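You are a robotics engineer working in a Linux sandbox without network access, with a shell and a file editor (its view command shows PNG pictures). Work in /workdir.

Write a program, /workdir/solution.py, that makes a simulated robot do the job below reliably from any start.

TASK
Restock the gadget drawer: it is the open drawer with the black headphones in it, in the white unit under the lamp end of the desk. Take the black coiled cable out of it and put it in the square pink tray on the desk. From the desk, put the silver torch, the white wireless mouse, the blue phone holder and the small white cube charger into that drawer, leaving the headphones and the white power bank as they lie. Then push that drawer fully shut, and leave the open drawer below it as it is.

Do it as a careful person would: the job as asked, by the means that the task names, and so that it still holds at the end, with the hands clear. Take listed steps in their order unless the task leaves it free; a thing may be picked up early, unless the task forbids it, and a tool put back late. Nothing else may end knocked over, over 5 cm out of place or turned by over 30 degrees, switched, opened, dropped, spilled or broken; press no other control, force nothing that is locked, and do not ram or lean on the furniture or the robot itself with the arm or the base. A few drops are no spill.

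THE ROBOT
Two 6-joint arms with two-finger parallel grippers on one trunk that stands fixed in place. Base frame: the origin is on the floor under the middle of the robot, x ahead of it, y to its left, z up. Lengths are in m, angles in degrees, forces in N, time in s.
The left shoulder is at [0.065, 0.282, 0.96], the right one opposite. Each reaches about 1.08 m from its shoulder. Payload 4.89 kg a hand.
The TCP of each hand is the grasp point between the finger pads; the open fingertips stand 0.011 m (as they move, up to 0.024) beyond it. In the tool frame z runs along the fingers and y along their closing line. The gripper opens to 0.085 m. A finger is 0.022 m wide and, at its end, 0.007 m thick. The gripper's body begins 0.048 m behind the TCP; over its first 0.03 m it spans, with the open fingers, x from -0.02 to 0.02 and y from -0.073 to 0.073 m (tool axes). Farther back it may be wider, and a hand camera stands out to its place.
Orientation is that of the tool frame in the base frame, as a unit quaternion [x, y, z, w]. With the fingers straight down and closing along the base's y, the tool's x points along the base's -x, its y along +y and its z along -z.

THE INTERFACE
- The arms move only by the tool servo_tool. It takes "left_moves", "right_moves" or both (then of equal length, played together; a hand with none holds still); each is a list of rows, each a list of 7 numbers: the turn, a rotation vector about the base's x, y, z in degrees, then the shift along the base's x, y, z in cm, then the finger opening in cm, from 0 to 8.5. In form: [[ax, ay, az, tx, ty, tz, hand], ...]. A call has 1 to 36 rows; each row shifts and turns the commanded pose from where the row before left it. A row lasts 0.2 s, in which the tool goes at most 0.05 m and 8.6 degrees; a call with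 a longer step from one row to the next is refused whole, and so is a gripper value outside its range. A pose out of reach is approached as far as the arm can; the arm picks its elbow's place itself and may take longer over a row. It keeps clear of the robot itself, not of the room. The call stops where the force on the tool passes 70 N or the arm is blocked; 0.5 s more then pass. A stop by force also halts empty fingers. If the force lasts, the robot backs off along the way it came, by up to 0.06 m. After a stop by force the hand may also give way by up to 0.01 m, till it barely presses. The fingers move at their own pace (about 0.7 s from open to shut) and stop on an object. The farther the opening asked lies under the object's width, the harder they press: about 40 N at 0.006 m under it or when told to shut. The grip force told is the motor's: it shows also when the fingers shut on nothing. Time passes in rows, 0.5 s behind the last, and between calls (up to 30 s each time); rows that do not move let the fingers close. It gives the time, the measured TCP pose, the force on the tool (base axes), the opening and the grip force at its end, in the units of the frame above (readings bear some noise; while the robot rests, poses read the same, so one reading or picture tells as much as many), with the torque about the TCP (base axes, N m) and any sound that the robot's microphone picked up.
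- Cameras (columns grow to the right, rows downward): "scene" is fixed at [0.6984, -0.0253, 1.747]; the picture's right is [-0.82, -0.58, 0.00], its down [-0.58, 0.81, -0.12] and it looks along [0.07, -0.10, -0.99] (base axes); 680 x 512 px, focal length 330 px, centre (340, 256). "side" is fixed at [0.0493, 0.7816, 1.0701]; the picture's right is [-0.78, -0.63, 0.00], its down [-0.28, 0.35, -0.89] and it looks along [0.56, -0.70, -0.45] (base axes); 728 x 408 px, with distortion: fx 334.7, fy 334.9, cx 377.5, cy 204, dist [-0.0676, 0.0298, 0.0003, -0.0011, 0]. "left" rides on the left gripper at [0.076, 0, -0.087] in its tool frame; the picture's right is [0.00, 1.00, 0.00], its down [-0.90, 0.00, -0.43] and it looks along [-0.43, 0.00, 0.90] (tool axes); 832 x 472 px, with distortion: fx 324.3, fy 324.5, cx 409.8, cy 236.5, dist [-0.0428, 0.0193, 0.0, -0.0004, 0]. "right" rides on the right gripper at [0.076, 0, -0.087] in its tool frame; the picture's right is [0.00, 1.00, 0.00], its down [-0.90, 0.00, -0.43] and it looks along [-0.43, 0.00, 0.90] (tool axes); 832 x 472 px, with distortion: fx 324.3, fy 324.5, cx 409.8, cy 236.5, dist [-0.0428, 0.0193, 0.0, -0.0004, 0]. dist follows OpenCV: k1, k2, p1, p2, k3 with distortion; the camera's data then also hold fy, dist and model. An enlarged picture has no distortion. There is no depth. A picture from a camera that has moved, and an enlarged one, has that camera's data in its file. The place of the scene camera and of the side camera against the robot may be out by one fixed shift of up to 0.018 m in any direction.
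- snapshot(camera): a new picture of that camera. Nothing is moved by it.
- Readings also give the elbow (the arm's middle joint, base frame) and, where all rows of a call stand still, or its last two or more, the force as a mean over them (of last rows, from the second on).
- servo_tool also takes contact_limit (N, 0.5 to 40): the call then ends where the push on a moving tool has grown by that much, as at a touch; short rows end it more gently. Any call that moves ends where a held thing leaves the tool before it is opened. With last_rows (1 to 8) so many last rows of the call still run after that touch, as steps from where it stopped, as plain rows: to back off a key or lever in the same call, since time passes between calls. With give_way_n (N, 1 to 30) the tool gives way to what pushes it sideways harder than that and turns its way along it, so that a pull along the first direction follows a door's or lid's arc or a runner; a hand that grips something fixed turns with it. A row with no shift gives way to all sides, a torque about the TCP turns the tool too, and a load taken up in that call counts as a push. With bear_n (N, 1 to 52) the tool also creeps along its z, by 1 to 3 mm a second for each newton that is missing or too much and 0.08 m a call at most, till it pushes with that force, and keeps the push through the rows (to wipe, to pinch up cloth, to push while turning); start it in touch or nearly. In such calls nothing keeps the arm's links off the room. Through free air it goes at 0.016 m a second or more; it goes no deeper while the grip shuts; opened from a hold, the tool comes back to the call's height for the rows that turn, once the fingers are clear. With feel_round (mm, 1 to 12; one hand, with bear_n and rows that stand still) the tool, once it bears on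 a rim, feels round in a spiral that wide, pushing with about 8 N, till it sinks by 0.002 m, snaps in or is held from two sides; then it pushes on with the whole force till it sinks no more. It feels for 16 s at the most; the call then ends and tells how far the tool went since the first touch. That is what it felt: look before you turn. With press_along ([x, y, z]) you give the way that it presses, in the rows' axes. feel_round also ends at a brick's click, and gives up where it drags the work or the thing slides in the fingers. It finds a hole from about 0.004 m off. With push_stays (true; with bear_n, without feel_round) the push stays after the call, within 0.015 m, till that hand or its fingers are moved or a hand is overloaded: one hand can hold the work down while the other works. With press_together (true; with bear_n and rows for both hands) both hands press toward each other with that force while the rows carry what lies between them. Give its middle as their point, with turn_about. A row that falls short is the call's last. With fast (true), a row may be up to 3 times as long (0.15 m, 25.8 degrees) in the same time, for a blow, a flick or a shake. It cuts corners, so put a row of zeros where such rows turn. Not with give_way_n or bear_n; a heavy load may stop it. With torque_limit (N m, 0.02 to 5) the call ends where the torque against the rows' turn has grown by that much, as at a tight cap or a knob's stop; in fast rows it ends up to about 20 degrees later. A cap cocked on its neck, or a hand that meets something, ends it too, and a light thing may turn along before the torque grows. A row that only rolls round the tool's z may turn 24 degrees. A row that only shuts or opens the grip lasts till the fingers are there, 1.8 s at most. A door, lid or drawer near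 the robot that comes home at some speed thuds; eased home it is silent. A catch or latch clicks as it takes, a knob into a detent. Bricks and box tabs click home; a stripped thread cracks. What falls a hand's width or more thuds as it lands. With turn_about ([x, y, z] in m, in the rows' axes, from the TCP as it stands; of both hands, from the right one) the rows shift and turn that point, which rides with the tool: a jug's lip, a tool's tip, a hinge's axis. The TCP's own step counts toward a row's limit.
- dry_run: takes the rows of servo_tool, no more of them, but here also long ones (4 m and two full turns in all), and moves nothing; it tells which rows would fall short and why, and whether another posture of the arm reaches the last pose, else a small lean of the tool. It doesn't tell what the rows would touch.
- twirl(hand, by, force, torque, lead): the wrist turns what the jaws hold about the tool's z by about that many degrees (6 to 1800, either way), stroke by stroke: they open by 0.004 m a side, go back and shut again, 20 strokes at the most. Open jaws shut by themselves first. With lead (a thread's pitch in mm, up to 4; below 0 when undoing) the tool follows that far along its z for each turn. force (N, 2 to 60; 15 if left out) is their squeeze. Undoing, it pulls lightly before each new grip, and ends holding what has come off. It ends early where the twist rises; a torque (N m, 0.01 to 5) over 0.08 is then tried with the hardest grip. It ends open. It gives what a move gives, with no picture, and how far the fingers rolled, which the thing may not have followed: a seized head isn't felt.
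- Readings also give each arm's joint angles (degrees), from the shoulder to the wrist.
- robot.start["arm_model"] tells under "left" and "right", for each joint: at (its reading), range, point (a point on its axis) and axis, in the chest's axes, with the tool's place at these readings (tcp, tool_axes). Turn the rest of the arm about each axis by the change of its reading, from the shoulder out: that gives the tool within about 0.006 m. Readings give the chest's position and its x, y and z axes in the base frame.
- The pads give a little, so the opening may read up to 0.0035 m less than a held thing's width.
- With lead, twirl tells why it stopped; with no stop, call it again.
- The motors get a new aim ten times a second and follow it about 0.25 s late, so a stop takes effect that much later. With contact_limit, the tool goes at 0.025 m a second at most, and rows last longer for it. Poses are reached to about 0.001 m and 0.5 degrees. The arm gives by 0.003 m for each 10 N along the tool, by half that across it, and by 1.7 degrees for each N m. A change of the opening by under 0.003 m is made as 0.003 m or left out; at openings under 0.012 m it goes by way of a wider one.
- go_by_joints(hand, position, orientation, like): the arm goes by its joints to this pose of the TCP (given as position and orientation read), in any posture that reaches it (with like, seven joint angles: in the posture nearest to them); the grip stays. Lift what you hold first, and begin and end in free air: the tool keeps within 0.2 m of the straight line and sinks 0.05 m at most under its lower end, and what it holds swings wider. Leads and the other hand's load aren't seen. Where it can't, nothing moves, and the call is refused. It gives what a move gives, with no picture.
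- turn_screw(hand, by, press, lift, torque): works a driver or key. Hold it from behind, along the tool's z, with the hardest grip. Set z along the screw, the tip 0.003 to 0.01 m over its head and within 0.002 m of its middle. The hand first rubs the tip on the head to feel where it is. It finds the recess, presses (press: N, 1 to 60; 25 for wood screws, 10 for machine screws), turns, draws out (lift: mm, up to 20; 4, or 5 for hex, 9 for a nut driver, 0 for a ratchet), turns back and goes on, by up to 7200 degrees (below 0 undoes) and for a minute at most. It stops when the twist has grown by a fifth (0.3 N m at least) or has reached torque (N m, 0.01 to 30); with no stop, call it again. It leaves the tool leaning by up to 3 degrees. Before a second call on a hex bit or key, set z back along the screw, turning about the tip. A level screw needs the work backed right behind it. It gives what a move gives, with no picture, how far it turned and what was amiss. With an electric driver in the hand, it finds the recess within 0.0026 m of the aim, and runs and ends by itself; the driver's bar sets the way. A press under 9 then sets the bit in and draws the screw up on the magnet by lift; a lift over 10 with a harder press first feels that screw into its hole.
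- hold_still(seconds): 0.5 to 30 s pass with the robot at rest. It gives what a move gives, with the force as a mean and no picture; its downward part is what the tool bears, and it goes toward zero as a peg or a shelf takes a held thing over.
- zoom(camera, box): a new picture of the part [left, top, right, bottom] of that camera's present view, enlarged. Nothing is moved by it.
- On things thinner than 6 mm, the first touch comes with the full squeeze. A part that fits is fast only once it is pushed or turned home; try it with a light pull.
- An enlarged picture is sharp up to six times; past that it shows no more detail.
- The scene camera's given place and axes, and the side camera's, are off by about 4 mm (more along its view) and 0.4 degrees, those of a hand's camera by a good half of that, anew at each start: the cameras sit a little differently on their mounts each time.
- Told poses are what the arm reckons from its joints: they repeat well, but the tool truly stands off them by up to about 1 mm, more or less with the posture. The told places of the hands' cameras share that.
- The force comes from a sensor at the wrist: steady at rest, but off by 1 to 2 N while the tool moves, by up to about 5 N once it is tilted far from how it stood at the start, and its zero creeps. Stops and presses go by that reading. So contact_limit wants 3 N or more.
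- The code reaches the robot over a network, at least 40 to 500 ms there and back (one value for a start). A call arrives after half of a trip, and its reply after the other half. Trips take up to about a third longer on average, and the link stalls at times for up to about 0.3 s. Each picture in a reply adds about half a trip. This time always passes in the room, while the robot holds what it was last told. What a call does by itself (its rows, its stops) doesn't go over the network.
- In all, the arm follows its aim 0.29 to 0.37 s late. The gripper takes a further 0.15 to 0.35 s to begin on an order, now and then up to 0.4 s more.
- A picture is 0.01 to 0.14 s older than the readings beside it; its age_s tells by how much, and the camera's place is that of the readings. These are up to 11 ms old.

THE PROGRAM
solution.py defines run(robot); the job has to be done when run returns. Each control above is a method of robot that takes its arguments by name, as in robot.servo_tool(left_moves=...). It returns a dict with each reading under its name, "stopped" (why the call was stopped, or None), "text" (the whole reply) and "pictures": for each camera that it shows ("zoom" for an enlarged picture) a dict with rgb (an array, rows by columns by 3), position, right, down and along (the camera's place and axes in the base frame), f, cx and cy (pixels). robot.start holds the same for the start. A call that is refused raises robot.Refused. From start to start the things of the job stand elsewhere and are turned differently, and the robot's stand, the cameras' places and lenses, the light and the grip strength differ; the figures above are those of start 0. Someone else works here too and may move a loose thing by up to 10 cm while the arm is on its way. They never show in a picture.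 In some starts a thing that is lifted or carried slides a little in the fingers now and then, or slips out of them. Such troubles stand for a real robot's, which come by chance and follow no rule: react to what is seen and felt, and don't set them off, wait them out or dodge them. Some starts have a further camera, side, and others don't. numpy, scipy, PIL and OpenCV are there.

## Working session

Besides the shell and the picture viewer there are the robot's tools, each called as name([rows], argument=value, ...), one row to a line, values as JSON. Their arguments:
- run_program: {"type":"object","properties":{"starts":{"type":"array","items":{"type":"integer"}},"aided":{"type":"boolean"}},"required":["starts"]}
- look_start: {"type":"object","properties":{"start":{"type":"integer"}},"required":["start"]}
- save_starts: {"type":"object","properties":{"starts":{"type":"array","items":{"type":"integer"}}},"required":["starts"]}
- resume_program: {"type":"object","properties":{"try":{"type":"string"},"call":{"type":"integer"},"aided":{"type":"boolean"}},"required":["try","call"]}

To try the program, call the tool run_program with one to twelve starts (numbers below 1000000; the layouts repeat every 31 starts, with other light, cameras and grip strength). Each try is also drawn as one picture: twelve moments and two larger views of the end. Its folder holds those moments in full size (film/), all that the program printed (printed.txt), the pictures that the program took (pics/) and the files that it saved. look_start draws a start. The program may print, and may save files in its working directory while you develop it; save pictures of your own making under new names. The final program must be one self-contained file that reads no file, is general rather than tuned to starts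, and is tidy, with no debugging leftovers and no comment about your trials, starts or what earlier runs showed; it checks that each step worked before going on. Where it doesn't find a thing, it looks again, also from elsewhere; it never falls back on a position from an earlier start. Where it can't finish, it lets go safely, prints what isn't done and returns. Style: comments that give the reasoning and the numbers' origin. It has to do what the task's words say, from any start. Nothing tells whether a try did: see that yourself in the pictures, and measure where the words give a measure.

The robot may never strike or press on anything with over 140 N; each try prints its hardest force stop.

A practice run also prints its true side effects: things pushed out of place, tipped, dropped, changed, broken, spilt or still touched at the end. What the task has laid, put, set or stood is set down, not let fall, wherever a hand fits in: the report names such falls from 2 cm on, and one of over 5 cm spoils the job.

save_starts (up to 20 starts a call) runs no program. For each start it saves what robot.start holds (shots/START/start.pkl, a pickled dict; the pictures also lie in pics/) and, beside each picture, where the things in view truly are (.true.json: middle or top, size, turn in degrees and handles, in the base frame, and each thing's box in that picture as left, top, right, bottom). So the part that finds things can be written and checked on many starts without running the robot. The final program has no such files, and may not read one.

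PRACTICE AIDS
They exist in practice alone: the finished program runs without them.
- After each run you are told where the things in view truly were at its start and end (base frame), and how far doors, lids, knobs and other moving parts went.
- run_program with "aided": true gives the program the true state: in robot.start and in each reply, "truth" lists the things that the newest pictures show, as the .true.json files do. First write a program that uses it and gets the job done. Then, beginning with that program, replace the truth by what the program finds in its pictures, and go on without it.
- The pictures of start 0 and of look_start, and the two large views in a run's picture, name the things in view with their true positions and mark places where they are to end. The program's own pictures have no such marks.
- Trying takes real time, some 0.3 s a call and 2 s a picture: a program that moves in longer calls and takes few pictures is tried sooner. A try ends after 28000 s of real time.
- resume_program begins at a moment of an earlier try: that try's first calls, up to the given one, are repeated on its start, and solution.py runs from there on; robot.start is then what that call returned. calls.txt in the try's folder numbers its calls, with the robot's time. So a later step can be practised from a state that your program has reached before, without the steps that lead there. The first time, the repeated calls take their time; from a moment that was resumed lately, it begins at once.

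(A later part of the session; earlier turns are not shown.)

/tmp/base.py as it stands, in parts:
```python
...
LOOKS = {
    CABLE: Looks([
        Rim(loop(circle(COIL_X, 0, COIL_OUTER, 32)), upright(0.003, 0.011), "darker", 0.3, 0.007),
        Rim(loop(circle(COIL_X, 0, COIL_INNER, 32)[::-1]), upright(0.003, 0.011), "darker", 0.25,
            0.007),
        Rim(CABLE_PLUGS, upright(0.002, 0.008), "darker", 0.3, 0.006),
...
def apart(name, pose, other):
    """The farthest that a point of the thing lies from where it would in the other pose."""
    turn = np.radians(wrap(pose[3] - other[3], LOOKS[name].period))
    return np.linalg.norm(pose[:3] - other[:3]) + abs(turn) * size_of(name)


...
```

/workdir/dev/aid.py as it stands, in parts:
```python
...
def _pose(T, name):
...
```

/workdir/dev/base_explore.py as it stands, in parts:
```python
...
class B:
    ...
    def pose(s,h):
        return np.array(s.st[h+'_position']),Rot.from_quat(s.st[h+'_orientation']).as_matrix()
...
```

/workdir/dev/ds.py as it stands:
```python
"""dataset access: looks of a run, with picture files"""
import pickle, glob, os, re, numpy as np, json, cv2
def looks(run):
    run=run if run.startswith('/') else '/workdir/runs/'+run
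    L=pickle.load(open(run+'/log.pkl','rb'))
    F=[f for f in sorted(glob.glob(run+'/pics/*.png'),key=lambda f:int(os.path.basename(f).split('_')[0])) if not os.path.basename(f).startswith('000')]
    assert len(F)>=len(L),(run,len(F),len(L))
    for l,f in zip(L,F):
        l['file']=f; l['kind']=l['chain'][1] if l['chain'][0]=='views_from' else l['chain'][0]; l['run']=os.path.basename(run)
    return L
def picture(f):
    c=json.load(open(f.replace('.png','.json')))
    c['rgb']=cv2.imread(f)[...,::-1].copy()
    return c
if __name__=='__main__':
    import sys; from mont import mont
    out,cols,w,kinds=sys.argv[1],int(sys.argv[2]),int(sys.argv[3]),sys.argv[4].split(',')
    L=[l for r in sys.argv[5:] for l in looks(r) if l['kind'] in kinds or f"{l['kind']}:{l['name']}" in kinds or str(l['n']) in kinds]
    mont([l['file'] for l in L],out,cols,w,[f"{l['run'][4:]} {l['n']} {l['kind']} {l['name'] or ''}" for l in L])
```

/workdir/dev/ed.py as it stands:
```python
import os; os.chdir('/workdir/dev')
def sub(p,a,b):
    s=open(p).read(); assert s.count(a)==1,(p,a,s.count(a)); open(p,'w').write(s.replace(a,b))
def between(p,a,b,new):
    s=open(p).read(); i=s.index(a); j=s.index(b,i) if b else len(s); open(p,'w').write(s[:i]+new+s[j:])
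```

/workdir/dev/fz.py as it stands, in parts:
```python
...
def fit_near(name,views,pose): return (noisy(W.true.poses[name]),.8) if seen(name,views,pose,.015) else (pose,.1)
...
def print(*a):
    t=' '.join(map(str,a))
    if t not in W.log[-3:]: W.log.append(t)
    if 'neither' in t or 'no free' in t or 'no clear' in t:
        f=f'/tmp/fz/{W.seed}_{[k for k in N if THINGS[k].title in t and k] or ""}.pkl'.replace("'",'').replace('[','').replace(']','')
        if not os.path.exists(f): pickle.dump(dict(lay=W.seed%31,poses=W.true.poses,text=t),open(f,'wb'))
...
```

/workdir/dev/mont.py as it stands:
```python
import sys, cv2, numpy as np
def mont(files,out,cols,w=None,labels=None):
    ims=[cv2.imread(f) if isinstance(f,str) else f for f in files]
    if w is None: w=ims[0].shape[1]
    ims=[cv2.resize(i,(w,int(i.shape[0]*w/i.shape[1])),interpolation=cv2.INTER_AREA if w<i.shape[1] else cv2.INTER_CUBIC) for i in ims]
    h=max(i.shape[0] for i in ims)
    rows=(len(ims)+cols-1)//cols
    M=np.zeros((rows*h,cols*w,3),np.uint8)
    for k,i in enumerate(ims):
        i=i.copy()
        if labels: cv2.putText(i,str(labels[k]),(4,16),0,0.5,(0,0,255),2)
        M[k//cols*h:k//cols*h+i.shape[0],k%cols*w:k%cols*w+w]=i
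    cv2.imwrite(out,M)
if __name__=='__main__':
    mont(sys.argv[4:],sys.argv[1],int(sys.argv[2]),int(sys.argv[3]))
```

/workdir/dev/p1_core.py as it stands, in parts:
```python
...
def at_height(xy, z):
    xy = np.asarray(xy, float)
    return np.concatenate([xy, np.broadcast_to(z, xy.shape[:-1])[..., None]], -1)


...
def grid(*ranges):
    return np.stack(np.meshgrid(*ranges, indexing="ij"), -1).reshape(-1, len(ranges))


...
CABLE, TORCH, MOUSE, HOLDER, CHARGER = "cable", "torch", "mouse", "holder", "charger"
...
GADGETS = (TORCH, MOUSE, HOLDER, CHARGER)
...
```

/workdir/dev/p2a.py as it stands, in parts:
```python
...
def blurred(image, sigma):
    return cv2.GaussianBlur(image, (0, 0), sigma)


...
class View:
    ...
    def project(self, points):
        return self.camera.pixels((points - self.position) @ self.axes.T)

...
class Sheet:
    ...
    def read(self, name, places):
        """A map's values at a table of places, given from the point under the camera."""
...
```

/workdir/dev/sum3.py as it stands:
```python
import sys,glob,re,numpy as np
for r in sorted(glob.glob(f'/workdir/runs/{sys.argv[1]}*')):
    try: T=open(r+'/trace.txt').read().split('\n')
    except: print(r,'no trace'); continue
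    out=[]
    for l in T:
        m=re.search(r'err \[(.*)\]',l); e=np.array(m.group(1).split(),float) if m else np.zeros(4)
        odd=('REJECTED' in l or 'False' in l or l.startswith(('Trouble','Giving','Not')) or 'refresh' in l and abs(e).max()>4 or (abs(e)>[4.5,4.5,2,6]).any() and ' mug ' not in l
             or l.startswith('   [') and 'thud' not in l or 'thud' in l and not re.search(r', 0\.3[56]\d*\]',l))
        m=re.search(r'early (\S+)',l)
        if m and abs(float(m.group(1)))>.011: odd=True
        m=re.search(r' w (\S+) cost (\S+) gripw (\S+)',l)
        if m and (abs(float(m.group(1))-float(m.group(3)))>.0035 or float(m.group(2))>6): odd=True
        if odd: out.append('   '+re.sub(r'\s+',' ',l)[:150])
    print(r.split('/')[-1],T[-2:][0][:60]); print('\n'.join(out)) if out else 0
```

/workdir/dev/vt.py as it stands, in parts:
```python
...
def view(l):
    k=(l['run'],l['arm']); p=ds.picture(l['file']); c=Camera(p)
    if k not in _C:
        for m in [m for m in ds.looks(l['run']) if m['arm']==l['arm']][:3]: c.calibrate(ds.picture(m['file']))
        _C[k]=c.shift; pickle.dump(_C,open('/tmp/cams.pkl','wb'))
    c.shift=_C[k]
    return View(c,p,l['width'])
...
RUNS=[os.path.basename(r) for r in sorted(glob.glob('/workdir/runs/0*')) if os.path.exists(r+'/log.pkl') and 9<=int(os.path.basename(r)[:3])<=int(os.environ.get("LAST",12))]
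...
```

```bash
cd /workdir; export OMP_NUM_THREADS=1; sed -i "s/        if odd: out.append/        if ' approach ' in l and 'DRAG' not in l: odd=False\n        if 'DRAG' in l: odd=True\n        if odd: out.append/" dev/sum3.py; python3 - <<'E'
import sys; sys.path.insert(0,'/workdir/dev')
from ds import *
L=looks('025_start93')
print([(l['n'],l['arm'][0],l['kind'],l['name']) for l in L[:14]]); print([(l['n'],l['arm'][0],l['kind'],l['name']) for l in L if 170<l['n']<300])
E
python3 dev/ds.py v/a.png 2 832 8,11,14,19 025_start93; sed -n 1,140p dev/p2a.py
```

```text
[(2, 'l', 'find_furniture', None), (4, 'l', 'find_furniture', None), (9, 'l', 'survey_desk', None), (12, 'l', 'survey_desk', None), (15, 'l', 'survey_desk', None), (20, 'r', 'survey_desk', None), (23, 'r', 'survey_desk', None), (26, 'r', 'survey_desk', None), (31, 'l', 'follow_leads', None), (36, 'r', 'follow_leads', None), (41, 'l', 'follow_leads', None), (46, 'r', 'follow_leads', None), (51, 'l', 'survey_drawer', None), (54, 'l', 'survey_drawer', None)]
[(172, 'l', 'look_again', 'mouse'), (174, 'l', 'approach', 'mouse'), (180, 'l', 'lay', 'mouse'), (186, 'l', 'release', 'mouse'), (189, 'l', 'look_again', 'holder'), (192, 'l', 'survey_desk', None), (195, 'l', 'survey_desk', None), (198, 'l', 'survey_desk', None), (203, 'r', 'survey_desk', None), (206, 'r', 'survey_desk', None), (209, 'r', 'survey_desk', None), (214, 'l', 'look_again', 'holder'), (216, 'l', 'approach', 'holder'), (223, 'l', 'lay', 'holder'), (229, 'l', 'release', 'holder'), (232, 'l', 'survey_desk', None), (235, 'l', 'survey_desk', None), (238, 'l', 'survey_desk', None), (243, 'r', 'survey_desk', None), (246, 'r', 'survey_desk', None), (249, 'r', 'survey_desk', None), (254, 'l', 'follow_leads', None), (257, 'l', 'follow_leads', None), (260,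 'l', 'survey_desk', None), (263, 'l', 'survey_desk', None), (266, 'l', 'survey_desk', None), (271, 'r', 'survey_desk', None), (274, 'r', 'survey_desk', None), (277, 'r', 'survey_desk', None), (282, 'l', 'follow_leads', None), (285, 'l', 'follow_leads', None), (290, 'r', 'follow_leads', None), (295, 'l', 'survey_desk', None), (298, 'l', 'survey_desk', None)]


# ----------------------------------------------------------------------------------------------
# Pictures. Places in a level plane are complex numbers x + iy here, which keeps turning short.
# ----------------------------------------------------------------------------------------------
def as_complex(xy):
    xy = np.asarray(xy, np.float32)
    return xy[..., 0] + 1j * xy[..., 1]


def ramp(value, low, high):
    return np.clip((value - low) / (high - low), 0, 1)


def blurred(image, sigma):
    return cv2.GaussianBlur(image, (0, 0), sigma)


class Camera:
    """A hand's camera. It sits a few millimetres off its told place; its own fingers show how."""
    MOUNT = np.array([0.076, 0, -0.087])              # place and axes from the robot's data
    AXES = np.array([[0, 1, 0], [-0.9026, 0, -0.4305], [-0.4305, 0, 0.9026]])
    # Edges of an open finger's pad as they appear in pictures, in the tool frame: from, to, and
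    # the way to the brighter side.
    PAD_EDGES = np.array([[[-0.0126, 0.0435, -0.020], [-0.0126, 0.0435, 0.007], [-1, 0, 0]],
                          [[-0.0070, 0.0435, 0.0128], [0.0070, 0.0435, 0.0128], [0, 0, 1]],
                          [[0.0085, 0.0457, -0.022], [0.0085, 0.0457, 0.007], [0, 1, 0]],
                          [[0.0045, 0.0465, -0.0242], [0.0045, 0.0495, -0.0242], [1, 0, 0]]])

    def __init__(self, picture):
        self.focal = np.array([picture["f"], picture.get("fy", picture["f"])])
        self.centre = np.array([picture["cx"], picture["cy"]])
        self.distortion = picture.get("dist", [0.0] * 5)
        self.shift = np.zeros(3)
        self.samples = []

    def pixels(self, rays):
        """Where rays in the camera's axes meet the picture, by OpenCV's model of the lens."""
        x, y, depth = np.moveaxis(rays, -1, 0)
        x, y = (np.clip(value / np.maximum(depth, 1e-3), -2, 2) for value in (x, y))
        k1, k2, p1, p2, k3 = self.distortion
        r2 = x * x + y * y
        bulge = 1 + r2 * (k1 + r2 * (k2 + r2 * k3)) + 2 * (p1 * y + p2 * x)
        pixels = np.stack([x * bulge + p2 * r2, y * bulge + p1 * r2], -1) * self.focal + self.centre
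        return pixels.astype(np.float32)

    def calibrate(self, picture):
        """Fits the pads' edges in a picture of the open fingers.

        In the brightest of three pictures, nothing dark lies behind the black pads.
        """
        if len(self.samples) == 3:
            return
        self.samples.append(picture["rgb"].mean(2, dtype=np.float32))
        grey = blurred(np.max(self.samples, 0), 1.0)
        points = both_sides(np.vstack([np.linspace(a, b, 10) + side * 0.0005 * normal
                                       for side in (1, -1) for a, b, normal in self.PAD_EDGES]))

        def contrast(shifts):
            where = self.pixels((points - self.MOUNT - shifts[:, None]) @ self.AXES.T)
            values = cv2.remap(grey, where, None, cv2.INTER_LINEAR).reshape(len(shifts), 2, 2, -1)
            return np.sqrt(np.maximum(0, values[:, :, 0] - values[:, :, 1])).mean((1, 2))

        self.shift = np.zeros(3)
        for steps in (np.arange(-10, 11) * 0.0008, np.arange(-4, 5) * 0.0002):
            shifts = self.shift + grid(steps, steps, steps)
            self.shift = shifts[in_parts(contrast, shifts, 500).argmax()]

    def unhidden(self, shape, opening):
        """Mask of the pixels that the hand itself, as boxes round its parts, leaves free."""
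        tip, half = tip_reach(opening), opening / 2
        pad = grid([-0.013, 0.009], [half + 0.001, half + 0.009], [tip + 0.002, tip - 0.036])
        back = grid([-0.010, 0.008], [half + 0.005, half + 0.017], [tip - 0.012, tip - 0.04])
        joint = grid([-0.019, 0.016], [half + 0.002, half + 0.028], [tip - 0.044])
        root = grid([-0.019, 0.016], [0.008, 0.066 + 0.15 * opening], [-0.062 - 0.25 * opening])
        palm = grid([-0.018, 0.018], [0, 0.04], [-0.052, -0.06])
        mask = np.ones(shape, np.uint8)
        for part, side in itertools.product((pad, back, np.vstack([joint, root]), palm), (1, -1)):
            corners = self.pixels((part * [1, side, 1] - self.MOUNT - self.shift) @ self.AXES.T)
            cv2.fillConvexPoly(mask, cv2.convexHull(corners.astype(np.int32)), 0)
        return cv2.erode(mask, np.ones((7, 7)))


class View:
    """One picture of a hand's camera."""

    def __init__(self, camera, picture, opening):
        self.camera, self.told_position = camera, picture["position"]
        self.axes = np.array([picture[key] for key in ("right", "down", "along")])
        rgb = picture["rgb"].astype(np.float32)
        self.unhidden = camera.unhidden(rgb.shape[:2], opening)
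        # Desk and drawer are white, and fill much of every picture: they give the exposure and
        # the colour cast.
        pixels = rgb[::4, ::4][self.unhidden[::4, ::4] > 0]
        pale = (np.ptp(pixels, axis=1) < 0.16 * pixels.max(1)) & (pixels.min(1) > 90)
        pixels = pixels[pale] if pale.sum() > 200 else pixels
        unclipped = pixels[pixels.max(1) <= max(250, np.percentile(pixels.max(1), 10))]
        cast = np.median(unclipped / unclipped.mean(1, keepdims=True).clip(1), axis=0)
        balanced = rgb / (cast * np.median(pixels)).astype(np.float32)
        # Where the picture is burnt out its colour means nothing.
        burnt = ramp(rgb.min(2, keepdims=True), 228, 245)
        balanced += burnt * (balanced.mean(2, keepdims=True) - balanced)
        self.rgb = blurred(balanced, 0.6).astype(np.float16)

    @property
    def position(self):
        return self.told_position + self.camera.AXES @ self.camera.shift @ self.axes

    def project(self, points):
        return self.camera.pixels((points - self.position) @ self.axes.T)

    def hide(self, name, pose):
        """Leaves out of the picture from now on what a thing covers."""
        outline = to_world(pose, THINGS[name].outline * 1.1)
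        corners = np.vstack([at_height(outline, pose[2] + z) for z in (0, THINGS[name].height)])
        hull = cv2.convexHull(self.project(corners).astype(np.int32))
        cv2.fillConvexPoly(self.unhidden, hull, 0)


def slope(layer, sigma, faint):
    """Direction of rise at edges, about 1 long wherever the rise is well over faint.

    White things on white have no strong edges, so any clear one counts in full. The part of a
    rise that is much wider than sigma is taken off: that is the soft shadow round every thing.
    """
    band = blurred(layer, sigma) - 0.9 * blurred(layer, 3 * sigma)
    rise = (cv2.Sobel(band, -1, 1, 0) + 1j * cv2.Sobel(band, -1, 0, 1)) * (sigma / 8)
    size = abs(rise)
    around = cv2.dilate(size, np.ones((1 + 2 * int(2 * sigma),) * 2))
    return rise * size / (around ** 2 + faint ** 2)


def features(rgb, soft):
    """Named maps of a picture in which white is about 1. Their values stay within -1 and 1.

    Each ramp starts over the pictures' grain and colour noise, and is full for the thing that it
    is meant for. Sizes are pixels, so millimetres: the mouse's seams are up to 4 mm wide, the
    torch's grooves and the charger's prongs under 2 mm.
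    """
    def softened(layer):Traceback (most recent call last):
  File "/workdir/dev/ds.py", line 19, in <module>
    mont([l['file'] for l in L],out,cols,w,[f"{l['run'][4:]} {l['n']} {l['kind']} {l['name'] or ''}" for l in L])
    ~~~~^^^^^^^^^^^^^^^^^^^^^^^^^^^^^^^^^^^^^^^^^^^^^^^^^^^^^^^^^^^^^^^^^^^^^^^^^^^^^^^^^^^^^^^^^^^^^^^^^^^^^^^^^
  File "/workdir/dev/mont.py", line 6, in mont
    h=max(i.shape[0] for i in ims)
ValueError: max() iterable argument is empty
```

View /workdir/v/a.png

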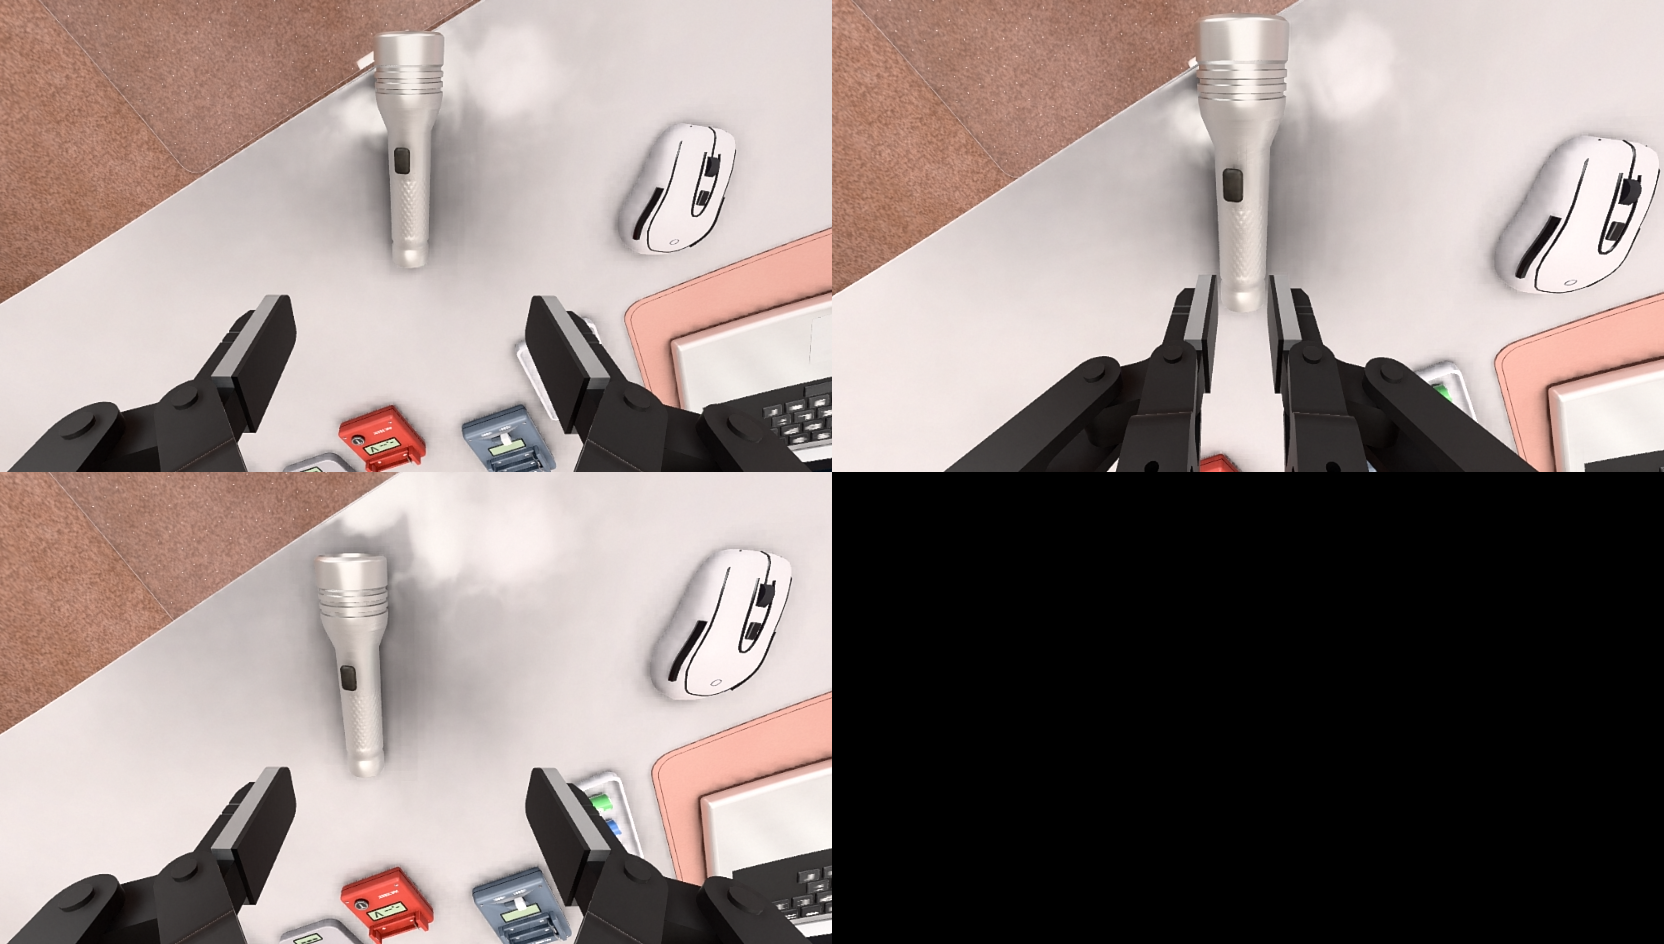

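```bash
cd /workdir; export OMP_NUM_THREADS=1; python3 dev/ds.py v/a.png 2 832 9,12,23,189,282,260 025_start93; sed -n 140,333p dev/p2a.py
```

```text
    def softened(layer):
        return blurred(layer, 2) if soft else layer

    grey = rgb.mean(2)
    yield "seen", np.ones_like(grey)
    brighter = slope(grey, 1.2, 0.004)
    yield "brighter", slope(grey, 2.4, 0.004) if soft else brighter
    yield "warmer", slope(rgb[..., 0] - rgb[..., 2], 2.4 if soft else 1.2, 0.008)
    yield "busy", softened(ramp(cv2.dilate(abs(brighter), np.ones((3, 3))), 0.4, 0.8))
    # With its angle doubled, a slope no longer tells the bright side from the dark.
    doubled = (brighter ** 2 / (abs(brighter) + 0.05))[..., None].view(np.float32)
    yield "edge", blurred(doubled, 2.6 if soft else 0.6).view(np.complex64)[..., 0]
    band = blurred(grey, 1.5) - blurred(grey, 7)
    yield "glow", softened(np.clip(band / (np.sqrt(blurred(band * band, 6)) + 0.008), -1, 1))
    # Thin lines are what a closing or an opening takes out of the picture.
    closed = cv2.morphologyEx(grey, cv2.MORPH_CLOSE, np.ones((9, 9)))
    yield "seam", softened(blurred(ramp(1 - grey / (closed + 0.01), 0.06, 0.25), 0.7))
    closed = cv2.morphologyEx(grey, cv2.MORPH_CLOSE, np.ones((5, 5)))
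    yield "groove", softened(blurred(ramp(closed - grey, 0.02, 0.07), 0.7))
    opened = cv2.morphologyEx(grey, cv2.MORPH_OPEN, np.ones((5, 5)))
    yield "glint", softened(blurred(ramp(grey - opened, 0.012, 0.05), 0.7))
    red, green, blue = cv2.split(blurred(rgb, 0.8))
    top = np.maximum(np.maximum(red, green), blue)
    scale = top + 0.1
    colourful = (top - np.minimum(np.minimum(red, green), blue)) / scale
    yield "dark", softened(ramp(top, 0.62, 0.42))
    yield "tint", softened(ramp(colourful, 0.09, 0.17))
    yield "gaudy", softened(ramp(colourful, 0.35, 0.45))
    yield "blue", softened(ramp((blue - red) / scale, 0.2, 0.35))
    yield "pink", softened(ramp((red - green) / scale, 0.07, 0.16))
    yield "rose", softened(ramp((np.minimum(red, blue) - green) / scale, 0.015, 0.045))
    yield "green", softened(ramp((green - np.maximum(red, blue)) / scale, 0.06, 0.16))


class Sheet:
    """A view laid flat on a level plane, a pixel to the millimetre, as maps of what is seen.

    A soft sheet has blurred maps of half that fineness, in which a rough search in steps of some
    millimetres still finds things. Maps are kept as bytes: a whole desk has many pixels.
    """
    ZERO, ONE = 128, 120
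    OPPOSITE = {"darker": "brighter", "cooler": "warmer"}

    def __init__(self, view, z, low, high, soft=False):
        self.z, self.corner, self.soft = z, as_complex(low), soft
        self.nadir, self.altitude = as_complex(view.position), np.float32(view.position[2] - z)
        self.pixel = 0.002 if soft else 0.001
        xs, ys = (np.arange(a, b, 0.001) for a, b in zip(low, high))
        where = in_parts(lambda some: view.project(
            np.stack(np.broadcast_arrays(xs, some[:, None], z), -1)), ys, 100)
        rgb = cv2.remap(view.rgb.astype(np.float32), where, None, cv2.INTER_LINEAR,
                        borderMode=cv2.BORDER_REPLICATE)
        self.seen = cv2.erode(cv2.remap(view.unhidden, where, None, cv2.INTER_NEAREST),
                              np.ones((5, 5), np.uint8))
        self.maps = {}
        for name, layer in features(rgb, soft):
            self.keep(name, layer)

    def keep(self, name, layer):
        thin = (slice(None, None, 1 + self.soft),) * 2
        channels = (layer[thin] * self.seen[thin])[..., None].view(np.float32)
        self.maps[name] = cv2.convertScaleAbs(channels, alpha=self.ONE, beta=self.ZERO)

    def read(self, name, places):
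        """A map's values at a table of places, given from the point under the camera."""
        if name in self.OPPOSITE:
            return -self.read(self.OPPOSITE[name], places)
        where = ((places + (self.nadir - self.corner)) * (1 / self.pixel)).astype(np.complex64)
        values = cv2.remap(self.maps[name], where[..., None].view(np.float32), None,
                           cv2.INTER_LINEAR, borderValue=(self.ZERO,) * 4)
        values = (values - np.float32(self.ZERO)) * (1 / self.ONE)
        return values.view(np.complex64)[..., 0] if values.ndim == 3 else values

    def mean_near(self, name, side, places):
        """A map's mean in squares round some places."""
        if (name, side) not in self.maps:
            self.maps[name, side] = cv2.blur(self.maps[name], (int(side / self.pixel),) * 2)
        padded = np.pad(places, (0, -len(places) % 100)).reshape(-1, 100)     # for cv2.remap
        return self.read((name, side), padded).ravel()[:len(places)]

    def vote(self, places):
        """How much this view counts at some places: near views count most."""
        places = places - self.nadir
        distance = abs(places) ** 2 + self.altitude ** 2
        return (0.02 + self.mean_near("seen", 0.04, places)) / distance ** 2

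    def cover(self, layer, outline, height):
        """Paints into a layer what an upright thing covers."""
        zooms = np.array([[1], [self.altitude / (self.altitude - height)]])
        places = (as_complex(outline) - self.nadir) * zooms + self.nadir - self.corner
        pixels = np.c_[places.real.ravel(), places.imag.ravel()] / self.pixel
        cv2.fillConvexPoly(layer, cv2.convexHull(pixels.astype(np.int32)), 1)


def dotted(corners, spacing):
    """Points along a line, and the normals on its right: outward, if it runs anticlockwise."""
    corners = as_complex(corners)
    sides = np.diff(corners)
    ends = np.cumsum(abs(sides))
    count = max(2, round(ends[-1] / spacing))
    at = (np.arange(count, dtype=np.float32) + 0.5) / count * ends[-1]
    side = np.searchsorted(ends, at)
    direction = sides[side] / abs(sides[side])
    return corners[1:][side] - (ends[side] - at) * direction, -1j * direction


class Rim:
    """Lines of a thing's silhouette, and how the picture changes in crossing them inward.

    Its profile lists (inset, height) pairs; the camera sees whichever stands out farthest.
    """

    def __init__(self, lines, profile, change, weight, spacing=0.005):
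        self.points, self.normals = np.hstack([dotted(corners, spacing) for corners in lines])
        self.profile, self.change, self.weight = np.array(profile, np.float32), change, weight

    def rate(self, sheet, at, turn, lift):
        """The rating of each pose, and the share of the lines that is in sight."""
        thin = slice(None, None, 2 if sheet.soft and len(self.points) > 16 else 1)
        normal, foot = self.normals[thin] * turn, at + self.points[thin] * turn
        out = (foot * normal.conj()).real
        rim = farthest = None
        for inset, height in self.profile:
            zoom = sheet.altitude / (sheet.altitude - height - lift)
            layer, reach = (foot - inset * normal) * zoom, (out - inset) * zoom
            rim = layer if rim is None else np.where(reach > farthest, layer, rim)
            farthest = reach if farthest is None else np.maximum(reach, farthest)
        inward = normal ** 2 if self.change == "edge" else -normal
        rating = (sheet.read(self.change, rim) * inward.conj()).real
        return rating.mean(1), sheet.read("seen", rim).mean(1)


class Marks:
    """Points on or beside a thing, as x, y, height, where a map should be high, or low."""

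    def __init__(self, points, colour, weight):
        points = np.array(points, np.float32)
        self.points, self.heights = as_complex(points), points[:, 2]
        self.colour, self.weight = colour, weight

    def rate(self, sheet, at, turn, lift):
        zoom = sheet.altitude / (sheet.altitude - self.heights - lift)
        places = (at + self.points * turn) * zoom
        return sheet.read(self.colour, places).mean(1), sheet.read("seen", places).mean(1)


def likeness(parts, sheets, poses):
    """How well a thing in each of the poses explains the sheets, from about 0 to 1."""
    poses = np.asarray(poses, np.float32).reshape(-1, 4)
    centres, turns = as_complex(poses), np.exp(1j * np.radians(poses[:, 3]))
    votes = np.array([sheet.vote(centres) for sheet in sheets])
    votes /= votes.max(0)
    sums = np.zeros((len(parts), 2, len(poses)), np.float32)
    for sheet, vote in zip(sheets, votes):
        chosen = np.flatnonzero(vote > (0.7 if sheet.soft else 0.25))
        if len(chosen):
            where = (centres[chosen, None] - sheet.nadir, turns[chosen, None],
                     poses[chosen, 2:3] - np.float32(sheet.z))
            for total, part in zip(sums, parts):
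                total[:, chosen] += vote[chosen] * np.array(part.rate(sheet, *where))
    # What is hidden speaks neither for nor against a pose, as long as most of it is seen.
    return np.array([part.weight for part in parts]) @ (sums[:, 0] / np.maximum(sums[:, 1], 0.7))


def refined(parts, sheets, pose, size):
    """Climbs from a pose to the best one near it. Size is how far the thing's ends stand out."""
    for step, count in ((0.0015, 4), (0.001, 1), (0.0005, 2)):
        steps = np.arange(-count, count + 1) * step
        moves = grid(steps, steps, [0], np.degrees(steps / size))
        for _ in range(3):
            ratings = likeness(parts, sheets, pose + moves)
            pose = pose + moves[ratings.argmax()]
            if abs(moves[ratings.argmax()] / moves.max(0).clip(1e-9)).max() < 1:
                break
    return pose, ratings.max()


def rough_fits(parts, sheets, poses, size, period=360.0, most=6, doubt=lambda poses: 0.0):
    """The likeliest few of the poses that are unlike each other.

    Most poses lie on the bare desk, so after each part of the looks the worse half is dropped.
    """
    ratings = np.zeros(len(poses), np.float32)
    for part in parts:
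        ratings += in_parts(lambda some: likeness([part], sheets, some), poses, 8000)
        kept = np.sort(np.argsort(-ratings)[:max(8000, len(poses) // 2)])
        poses, ratings = poses[kept], ratings[kept]
    ratings -= in_parts(lambda some: doubt(some) + np.zeros(len(some)), poses)
    fits = []
    for _ in range(most):
        fits.append(poses[ratings.argmax()].astype(float).round(5))
        ratings[(np.linalg.norm(poses[:, :2] - fits[-1][:2], axis=1) < 0.01)
                & (abs(wrap(poses[:, 3] - fits[-1][3], period)) < np.degrees(0.014 / size))] = -9
    return fits
```

View /workdir/v/a.png

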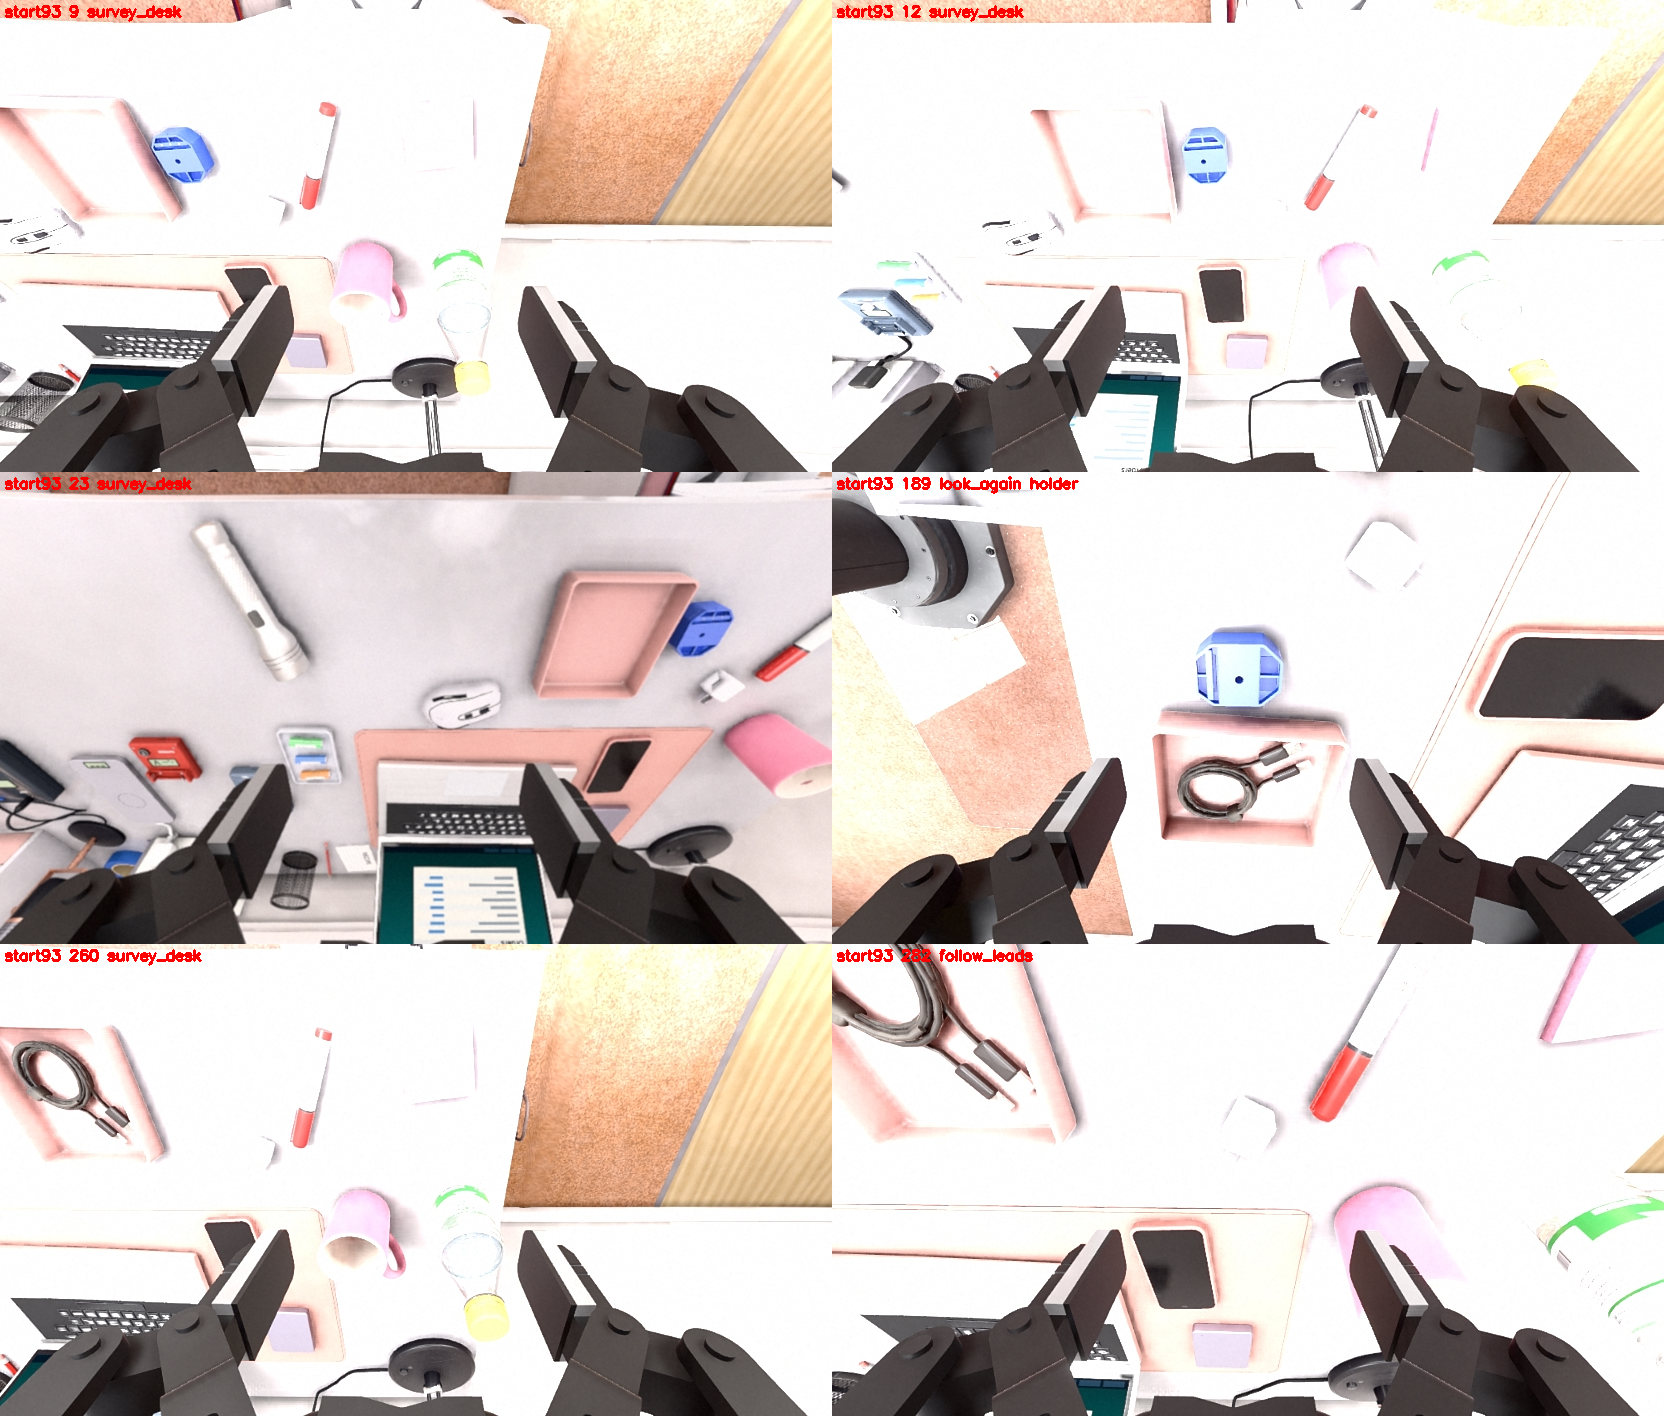

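```bash
cd /workdir; export OMP_NUM_THREADS=1; python3 - <<'E'
import sys,glob,re,os; sys.path.insert(0,'/workdir/dev')
from ds import *
R={}
for r in sorted(glob.glob('/workdir/runs/0*_start*')):
    s=int(r.split('start')[1])
    if not os.path.exists(r+'/log.pkl'): continue
    try: L=[l for l in looks(r) if l['kind']=='survey_desk']
    except Exception: continue
    o={}
    for arm in ('left','right'):
        l=[l for l in L if l['arm']==arm]
        if len(l)<2: continue
        im=cv2.imread(l[1]['file'])[50:220,200:630]
        o[arm]=(np.median(im),(im.min(2)>=250).mean())
    sc=cv2.imread(r+'/pics/000_scene.png')[120:330,220:420]
    o['scene']=(np.median(sc),(sc.min(2)>=250).mean())
    if len(o)==3: R[s]=o,os.path.basename(r)
print(len(R))
for cam in ('left','right','scene'):
    v=sorted(((o[cam][0],round(o[cam][1],2),s) for s,(o,r) in R.items()),reverse=True)
    print(cam,[(int(a),float(b),c) for a,b,c in v[:12]],'... lowest',[(int(a),c) for a,b,c in v[-5:]], 'median',v[len(v)//2][0])
print({s:R[s] for s in (93,23) if s in R})
E
ls shots | wc -l; df -h /workdir | tail -1
```

```text
86
left [(255, 0.89, 93), (255, 0.67, 10), (254, 0.58, 30), (250, 0.38, 63), (250, 0.3, 71), (248, 0.24, 55), (245, 0.19, 16), (240, 0.15, 87), (240, 0.07, 3), (240, 0.04, 66), (239, 0.04, 50), (236, 0.14, 40)] ... lowest [(191, 77), (185, 80), (177, 94), (173, 56), (166, 8)] median 216.0
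right [(255, 0.62, 78), (254, 0.68, 88), (254, 0.53, 84), (250, 0.42, 21), (249, 0.43, 7), (247, 0.23, 68), (245, 0.24, 67), (244, 0.11, 83), (243, 0.09, 66), (241, 0.18, 53), (239, 0.05, 24), (237, 0.1, 17)] ... lowest [(199, 72), (199, 48), (188, 4), (187, 10), (179, 30)] median 220.0
scene [(235, 0.27, 49), (227, 0.12, 68), (224, 0.16, 56), (221, 0.18, 65), (221, 0.13, 15), (217, 0.09, 29), (215, 0.09, 47), (213, 0.09, 40), (205, 0.23, 33), (204, 0.0, 6), (203, 0.19, 2), (203, 0.05, 22)] ... lowest [(120, 59), (120, 53), (114, 54), (113, 28), (107, 93)] median 180.0
{93: ({'left': (np.float64(255.0), np.float64(0.8853898768809849)), 'right': (np.float64(223.0), np.float64(0.023666210670314637)), 'scene': (np.float64(107.0), np.float64(0.0005))}, '025_start93')}
31
/dev/vda        252G  4.9G   77G   6% /
```

```bash
cd /workdir; export OMP_NUM_THREADS=1; sed -n 1,52p runs/025_start93/trace.txt | grep -v approach | cut -c1-130; cat dev/vt.py
```

```text
[4] t=3.6 find_furniture True
      note survey tray [ 0.882  0.445  0.734 90.026] 0.23 REJECTED err [  6.9 514.7   0.  -90. ]
      note survey mug [1.036 0.234 0.734 4.178] 0.42 ok err [-14.  -15.7   0.    0.2]
      note survey bottle [0.991 0.355 0.734 0.716] 0.91 ok err [ 1.  -4.8  0.  -0.3]
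      note survey holder [  0.864   0.038   0.734 184.427] 0.57 ok err [ 1.1 -1.3  0.   0.4]
      note survey mouse [  0.98   -0.228   0.734 102.087] 0.44 REJECTED err [ 4.2 -1.8  0.   1.1]
      note survey torch [ 0.836 -0.464  0.734 17.961] 0.60 ok err [ 2.3 -3.8  0.  -0. ]
      note survey charger [  0.75    0.413   0.734 270.668] 0.30 REJECTED err [-198.6  298.7    0.   117.7]
      note inspect tray None 0.00 REJECTED
      note inspect mouse [  0.979  -0.228   0.734 100.475] 0.81 ok err [ 3.2 -2.3  0.  -0.5]
      note inspect charger [  0.856   0.355   0.734 189.474] 0.32 REJECTED err [-93.  241.2   0.   36.5]
      note inspect charger [  1.011  -0.422   0.734 181.906] 0.34 REJECTED err [  62.2 -536.3    0.    28.9]
      note survey headphones [ 0.703  0.248  0.287 -0.047] 0.55 ok err [ 3.  -1.9  0.  -0. ]
      note survey power bank [0.437 0.168 0.287 3.115] 0.31 REJECTED err [-33.5  -2.5   0.    0.1]
      note survey cable [  0.417   0.304   0.287 256.731] 0.67 ok err [ 4.  -1.   0.   0.7]
      note survey tray [ 0.886 -0.084  0.734 90.026] 0.23 REJECTED err [ 11.1 -14.3   0.  -90. ]
      note survey charger [  1.076  -0.507   0.734 267.425] 0.28 REJECTED err [ 126.8 -620.7    0.   114.4]
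      note inspect tray [ 0.876 -0.072  0.734  0.   ] 0.79 ok err [ 0.6 -1.8  0.   0. ]
      note inspect charger [  1.011  -0.422   0.734 181.906] 0.33 REJECTED err [  62.2 -536.3    0.    28.9]
      note inspect charger [ 0.758 -0.521  0.734  5.405] 0.28 REJECTED err [-191.2 -634.8    0.  -147.6]
      note survey power bank [0.472 0.17  0.287 2.577] 0.46 ok err [ 1.7 -0.5  0.  -0.4]
      note update cable [  0.415   0.305   0.287 256.32 ] 0.73 ok err [ 1.7 -0.5  0.   0.3]
[96] t=157.2 still_there cable True
[99] t=163.8 take cable left stance [0.443 0.305 0.315] [46. -7. -0.] open 0.037 w 0.013 cost 0.8 gripw 0.0136
      release cable [ 0.868 -0.074  0.738 36.   ] early -0.0004
      note confirm cable [ 0.868 -0.074  0.738 33.943] 0.53 ok err [ 0.1 -0.3  0.  -0.1]
      note update torch [ 0.836 -0.461  0.734 17.045] 0.87 ok err [ 1.8 -1.3  0.  -1. ]
[116] t=198.7 still_there torch True
[119] t=206.5 take torch right stance [ 0.836 -0.461  0.76 ] [17.  0. -0.] open 0.054 w 0.03 cost 0.0 gripw 0.0296
      release torch [ 0.788  0.079  0.734 80.021] early 0.0004
      note confirm torch [ 0.789  0.078  0.734 79.031] 0.91 ok err [ 1.6 -0.3  0.  -1. ]
      note update torch [ 0.788  0.078  0.734 79.691] 0.50 ok err [ 1.1 -0.3  0.  -0.3]
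[135] t=235.8 still_there torch True
[138] t=243.6 take torch left stance [0.788 0.078 0.76 ] [80.  0. -0.] open 0.054 w 0.03 cost 0.0 gripw 0.0296
      release torch [ 0.474  0.316  0.287 -0.209] early 0.0005
      note confirm torch [ 0.474  0.316  0.287 -0.209] 0.79 ok err [ 0.7 -1.5  0.   0.8]
      note update mouse [ 0.976 -0.229  0.734 99.446] 0.76 ok err [ 0.2 -2.8  0.  -1.6]
[155] t=278.9 still_there mouse True
[158] t=286.1 take mouse right stance [ 0.976 -0.235  0.762] [-81.  -7.   7.] open 0.084 w 0.06 cost 2.8 gripw 0.0608
      release mouse [  0.788   0.079   0.734 100.021] early 0.0037
      note confirm mouse [  0.787   0.079   0.734 102.079] 0.73 ok err [ 0.1 -2.3  0.   0.1]
      note update mouse [  0.788   0.079   0.734 101.572] 0.68 ok err [ 0.6 -1.8  0.  -0.4]
[174] t=313.6 still_there mouse True
[177] t=320.8 take mouse left stance [0.789 0.076 0.755] [-78.   0.  -0.] open 0.084 w 0.06 cost 0.0 gripw 0.0611
      release mouse [  0.576   0.25    0.287 179.791] early 0.0
      note confirm mouse [  0.575   0.251   0.287 180.821] 0.75 ok err [ 1.5 -0.3  0.   0.8]
      note update holder [ 0.883  0.034  0.734 48.162] 0.26 REJECTED err [20.1 -5.3  0.  44.2]
import sys,time,glob,os; sys.path.insert(0,'/workdir/dev')
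import numpy; numpy.set_printoptions(suppress=True,linewidth=200,precision=4)
for f in ('p1_core','p2a','p2b','p2c','p3_plan'): exec(open(f'/workdir/dev/{f}.py').read())
import ds
from mont import mont
import pickle
_C=pickle.load(open('/tmp/cams.pkl','rb')) if os.path.exists('/tmp/cams.pkl') else {}
def view(l):
    k=(l['run'],l['arm']); p=ds.picture(l['file']); c=Camera(p)
    if k not in _C:
        for m in [m for m in ds.looks(l['run']) if m['arm']==l['arm']][:3]: c.calibrate(ds.picture(m['file']))
        _C[k]=c.shift; pickle.dump(_C,open('/tmp/cams.pkl','wb'))
    c.shift=_C[k]
    return View(c,p,l['width'])
def u8(a): return (np.clip(a,0,1)*255).astype(np.uint8)
def tile(ims,cols,out):
    h=max(i.shape[0] for i in ims); w=max(i.shape[1] for i in ims)
    o=np.zeros((-(-len(ims)//cols)*h,cols*w,3),np.uint8)
    for k,i in enumerate(ims):
        if i.ndim==2: i=np.dstack([i]*3)
        o[k//cols*h:k//cols*h+i.shape[0],k%cols*w:k%cols*w+i.shape[1]]=i
    cv2.imwrite(out,o[...,::-1])
def edgepic(e):
    hsv=np.dstack([(np.angle(e)%(2*np.pi))/(2*np.pi)*179,np.full(e.shape,255),np.clip(abs(e),0,1)*255]).astype(np.uint8)
    return cv2.cvtColor(hsv,cv2.COLOR_HSV2RGB)
exec(open('/workdir/dev/aid.py').read().split("class _Robot")[0].split("np.set_printoptions")[1].split('\n',1)[1])
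RUNS=[os.path.basename(r) for r in sorted(glob.glob('/workdir/runs/0*')) if os.path.exists(r+'/log.pkl') and 9<=int(os.path.basename(r)[:3])<=int(os.environ.get("LAST",12))]
def size(name): return np.linalg.norm(THINGS[name].outline,axis=1).max()
def sheet_at(v,p,r=.17):
    z=DESK_Z if p[2]>.6 else DRAWER_Z; sh=Sheet(v,z,p[:2]-r,p[:2]+r)
    x,y=np.meshgrid(*(np.arange(a,b,.001) for a,b in zip(p[:2]-r,p[:2]+r))); sh.rgb=cv2.remap(v.rgb.astype(np.float32),v.project(np.stack([x,y,np.full_like(x,z)],-1)),None,cv2.INTER_LINEAR); return sh
def draw(sh,parts,pose,im=None,k=3,col=(255,0,0)):
    if im is None: im=cv2.resize(u8(sh.rgb*.75),None,fx=k,fy=k,interpolation=cv2.INTER_CUBIC)
    class Spy:
        altitude=sh.altitude; soft=False
        def read(s,name,places,soft=False):
            if name=='seen':
                for q in ((places+sh.nadir-sh.corner)/sh.pixel).ravel(): cv2.circle(im,(int((q.real+.5)*k),int((q.imag+.5)*k)),1,col,-1)
            return sh.read(name,places)
    p=np.array(pose,np.float32)[None]
    for part in parts: part.rate(Spy(),as_complex(p)[:,None]-sh.nadir,np.exp(1j*np.radians(p[:,3:])),p[:,2:3]-np.float32(sh.z))
    return im
```

```bash
cd /workdir; export OMP_NUM_THREADS=1; python3 - <<'E'
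import sys; sys.path.insert(0,'/workdir/dev')
from ed import *
sub('p2a.py','''        self.rgb = blurred(balanced, 0.6).astype(np.float16)
''','''        self.rgb = blurred(balanced, 0.6).astype(np.float16)
        self.unburnt = self.unhidden * (blurred(rgb.min(2), 1.0) < 250)
''')
sub('p2a.py','''    def hide(self, name, pose):''','''    def burnt_share(self, pose):
        """How much of the surface round a pose is burnt out to plain white."""
        steps = np.arange(-0.05, 0.051, 0.005)
        where = self.project(at_height(pose[:2] + grid(steps, steps), pose[2])[None])
        seen, unburnt = (cv2.remap(mask, where, None, cv2.INTER_NEAREST).sum()
                         for mask in (self.unhidden, self.unburnt))
        return 1 - (unburnt + 1) / (seen + 1)

    def hide(self, name, pose):''')
E
cat > dev/t19.py <<'E'
exec(open('/workdir/dev/vt.py').read())
out=[]
for r in RUNS:
    if r[:3] in ('023','024'): continue
    try: L=ds.looks(r)
    except AssertionError: continue
    for l in L:
        if l['kind'] not in ('look_again','approach','release') or not l['name']: continue
        p=_pose(l['truth'],l['name'])
        if p is None: continue
        if (cv2.imread(l['file'])[::4,::4].min(2)>=250).mean()<.04: continue
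        v=view(l); b=v.burnt_share(p)
        if b<.3: continue
        q,rt=fit_near(l['name'],[v],p)
        out.append((l['name'],round(b,2),round(float(rt),2),l['kind'][:4]+('D' if p[2]<.7 else ''),r[9:],l['n'],round(apart(l['name'],p,q)*1000)))
for name in (CABLE,)+GADGETS:
    o=sorted([x for x in out if x[0]==name],key=lambda x:-x[1]); print(name,LOOKS[name].least,len(o)); print('  ',' '.join(f'{x[1]}:{x[2]}({x[3]},{x[4]},{x[6]})' for x in o[:36]))
E
LAST=25 timeout 570 python3 dev/t19.py
```

```text
cable 0.33 5
   0.56:0.53(rele,93,0) 0.41:0.72(lookD,93,3) 0.37:0.71(lookD,10,3) 0.37:0.74(lookD,88,2) 0.32:0.64(apprD,88,2)
torch 0.34 11
   0.64:0.78(releD,93,3) 0.63:0.6(look,10,9) 0.62:0.5(look,93,2) 0.45:0.88(releD,66,2) 0.42:0.76(releD,30,3) 0.36:0.69(appr,10,6) 0.32:0.94(releD,10,3) 0.32:0.79(appr,96,1) 0.31:0.65(look,65,2) 0.31:0.66(look,96,1) 0.3:0.65(look,3,2)
mouse 0.36 22
   0.73:0.61(look,10,3) 0.63:0.66(appr,10,2) 0.61:0.68(look,93,3) 0.55:0.68(look,30,1) 0.52:0.71(appr,93,2) 0.52:0.75(releD,93,3) 0.47:0.69(look,18,1) 0.43:0.62(look,76,1) 0.41:0.67(appr,18,2) 0.41:0.77(look,71,1) 0.4:0.72(appr,30,2) 0.39:0.81(appr,16,0) 0.38:0.76(look,86,3) 0.37:0.7(appr,76,2) 0.36:0.81(appr,66,2) 0.35:0.68(look,18,2) 0.34:0.71(appr,43,1) 0.34:0.75(look,50,2) 0.34:0.74(look,55,1) 0.34:0.7(appr,74,1) 0.33:0.65(look,63,1) 0.32:0.69(look,18,1)
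holder 0.3 8
   0.54:0.59(look,93,1) 0.46:0.38(look,93,4) 0.45:0.75(releD,93,1) 0.34:0.81(releD,18,1) 0.32:0.64(releD,40,2) 0.32:0.74(releD,88,2) 0.31:0.82(appr,10,2) 0.3:0.68(appr,30,2)
charger 0.38 13
   0.66:0.76(appr,30,2) 0.6:0.42(releD,30,1) 0.59:0.84(look,30,1) 0.49:0.53(appr,65,1) 0.42:0.69(look,65,1) 0.41:0.81(appr,16,1) 0.37:0.54(releD,10,2) 0.36:0.9(look,53,1) 0.33:0.81(look,16,2) 0.33:0.46(rele,21,2) 0.33:0.69(look,96,1) 0.31:0.57(appr,10,2) 0.31:0.72(releD,40,1)
```

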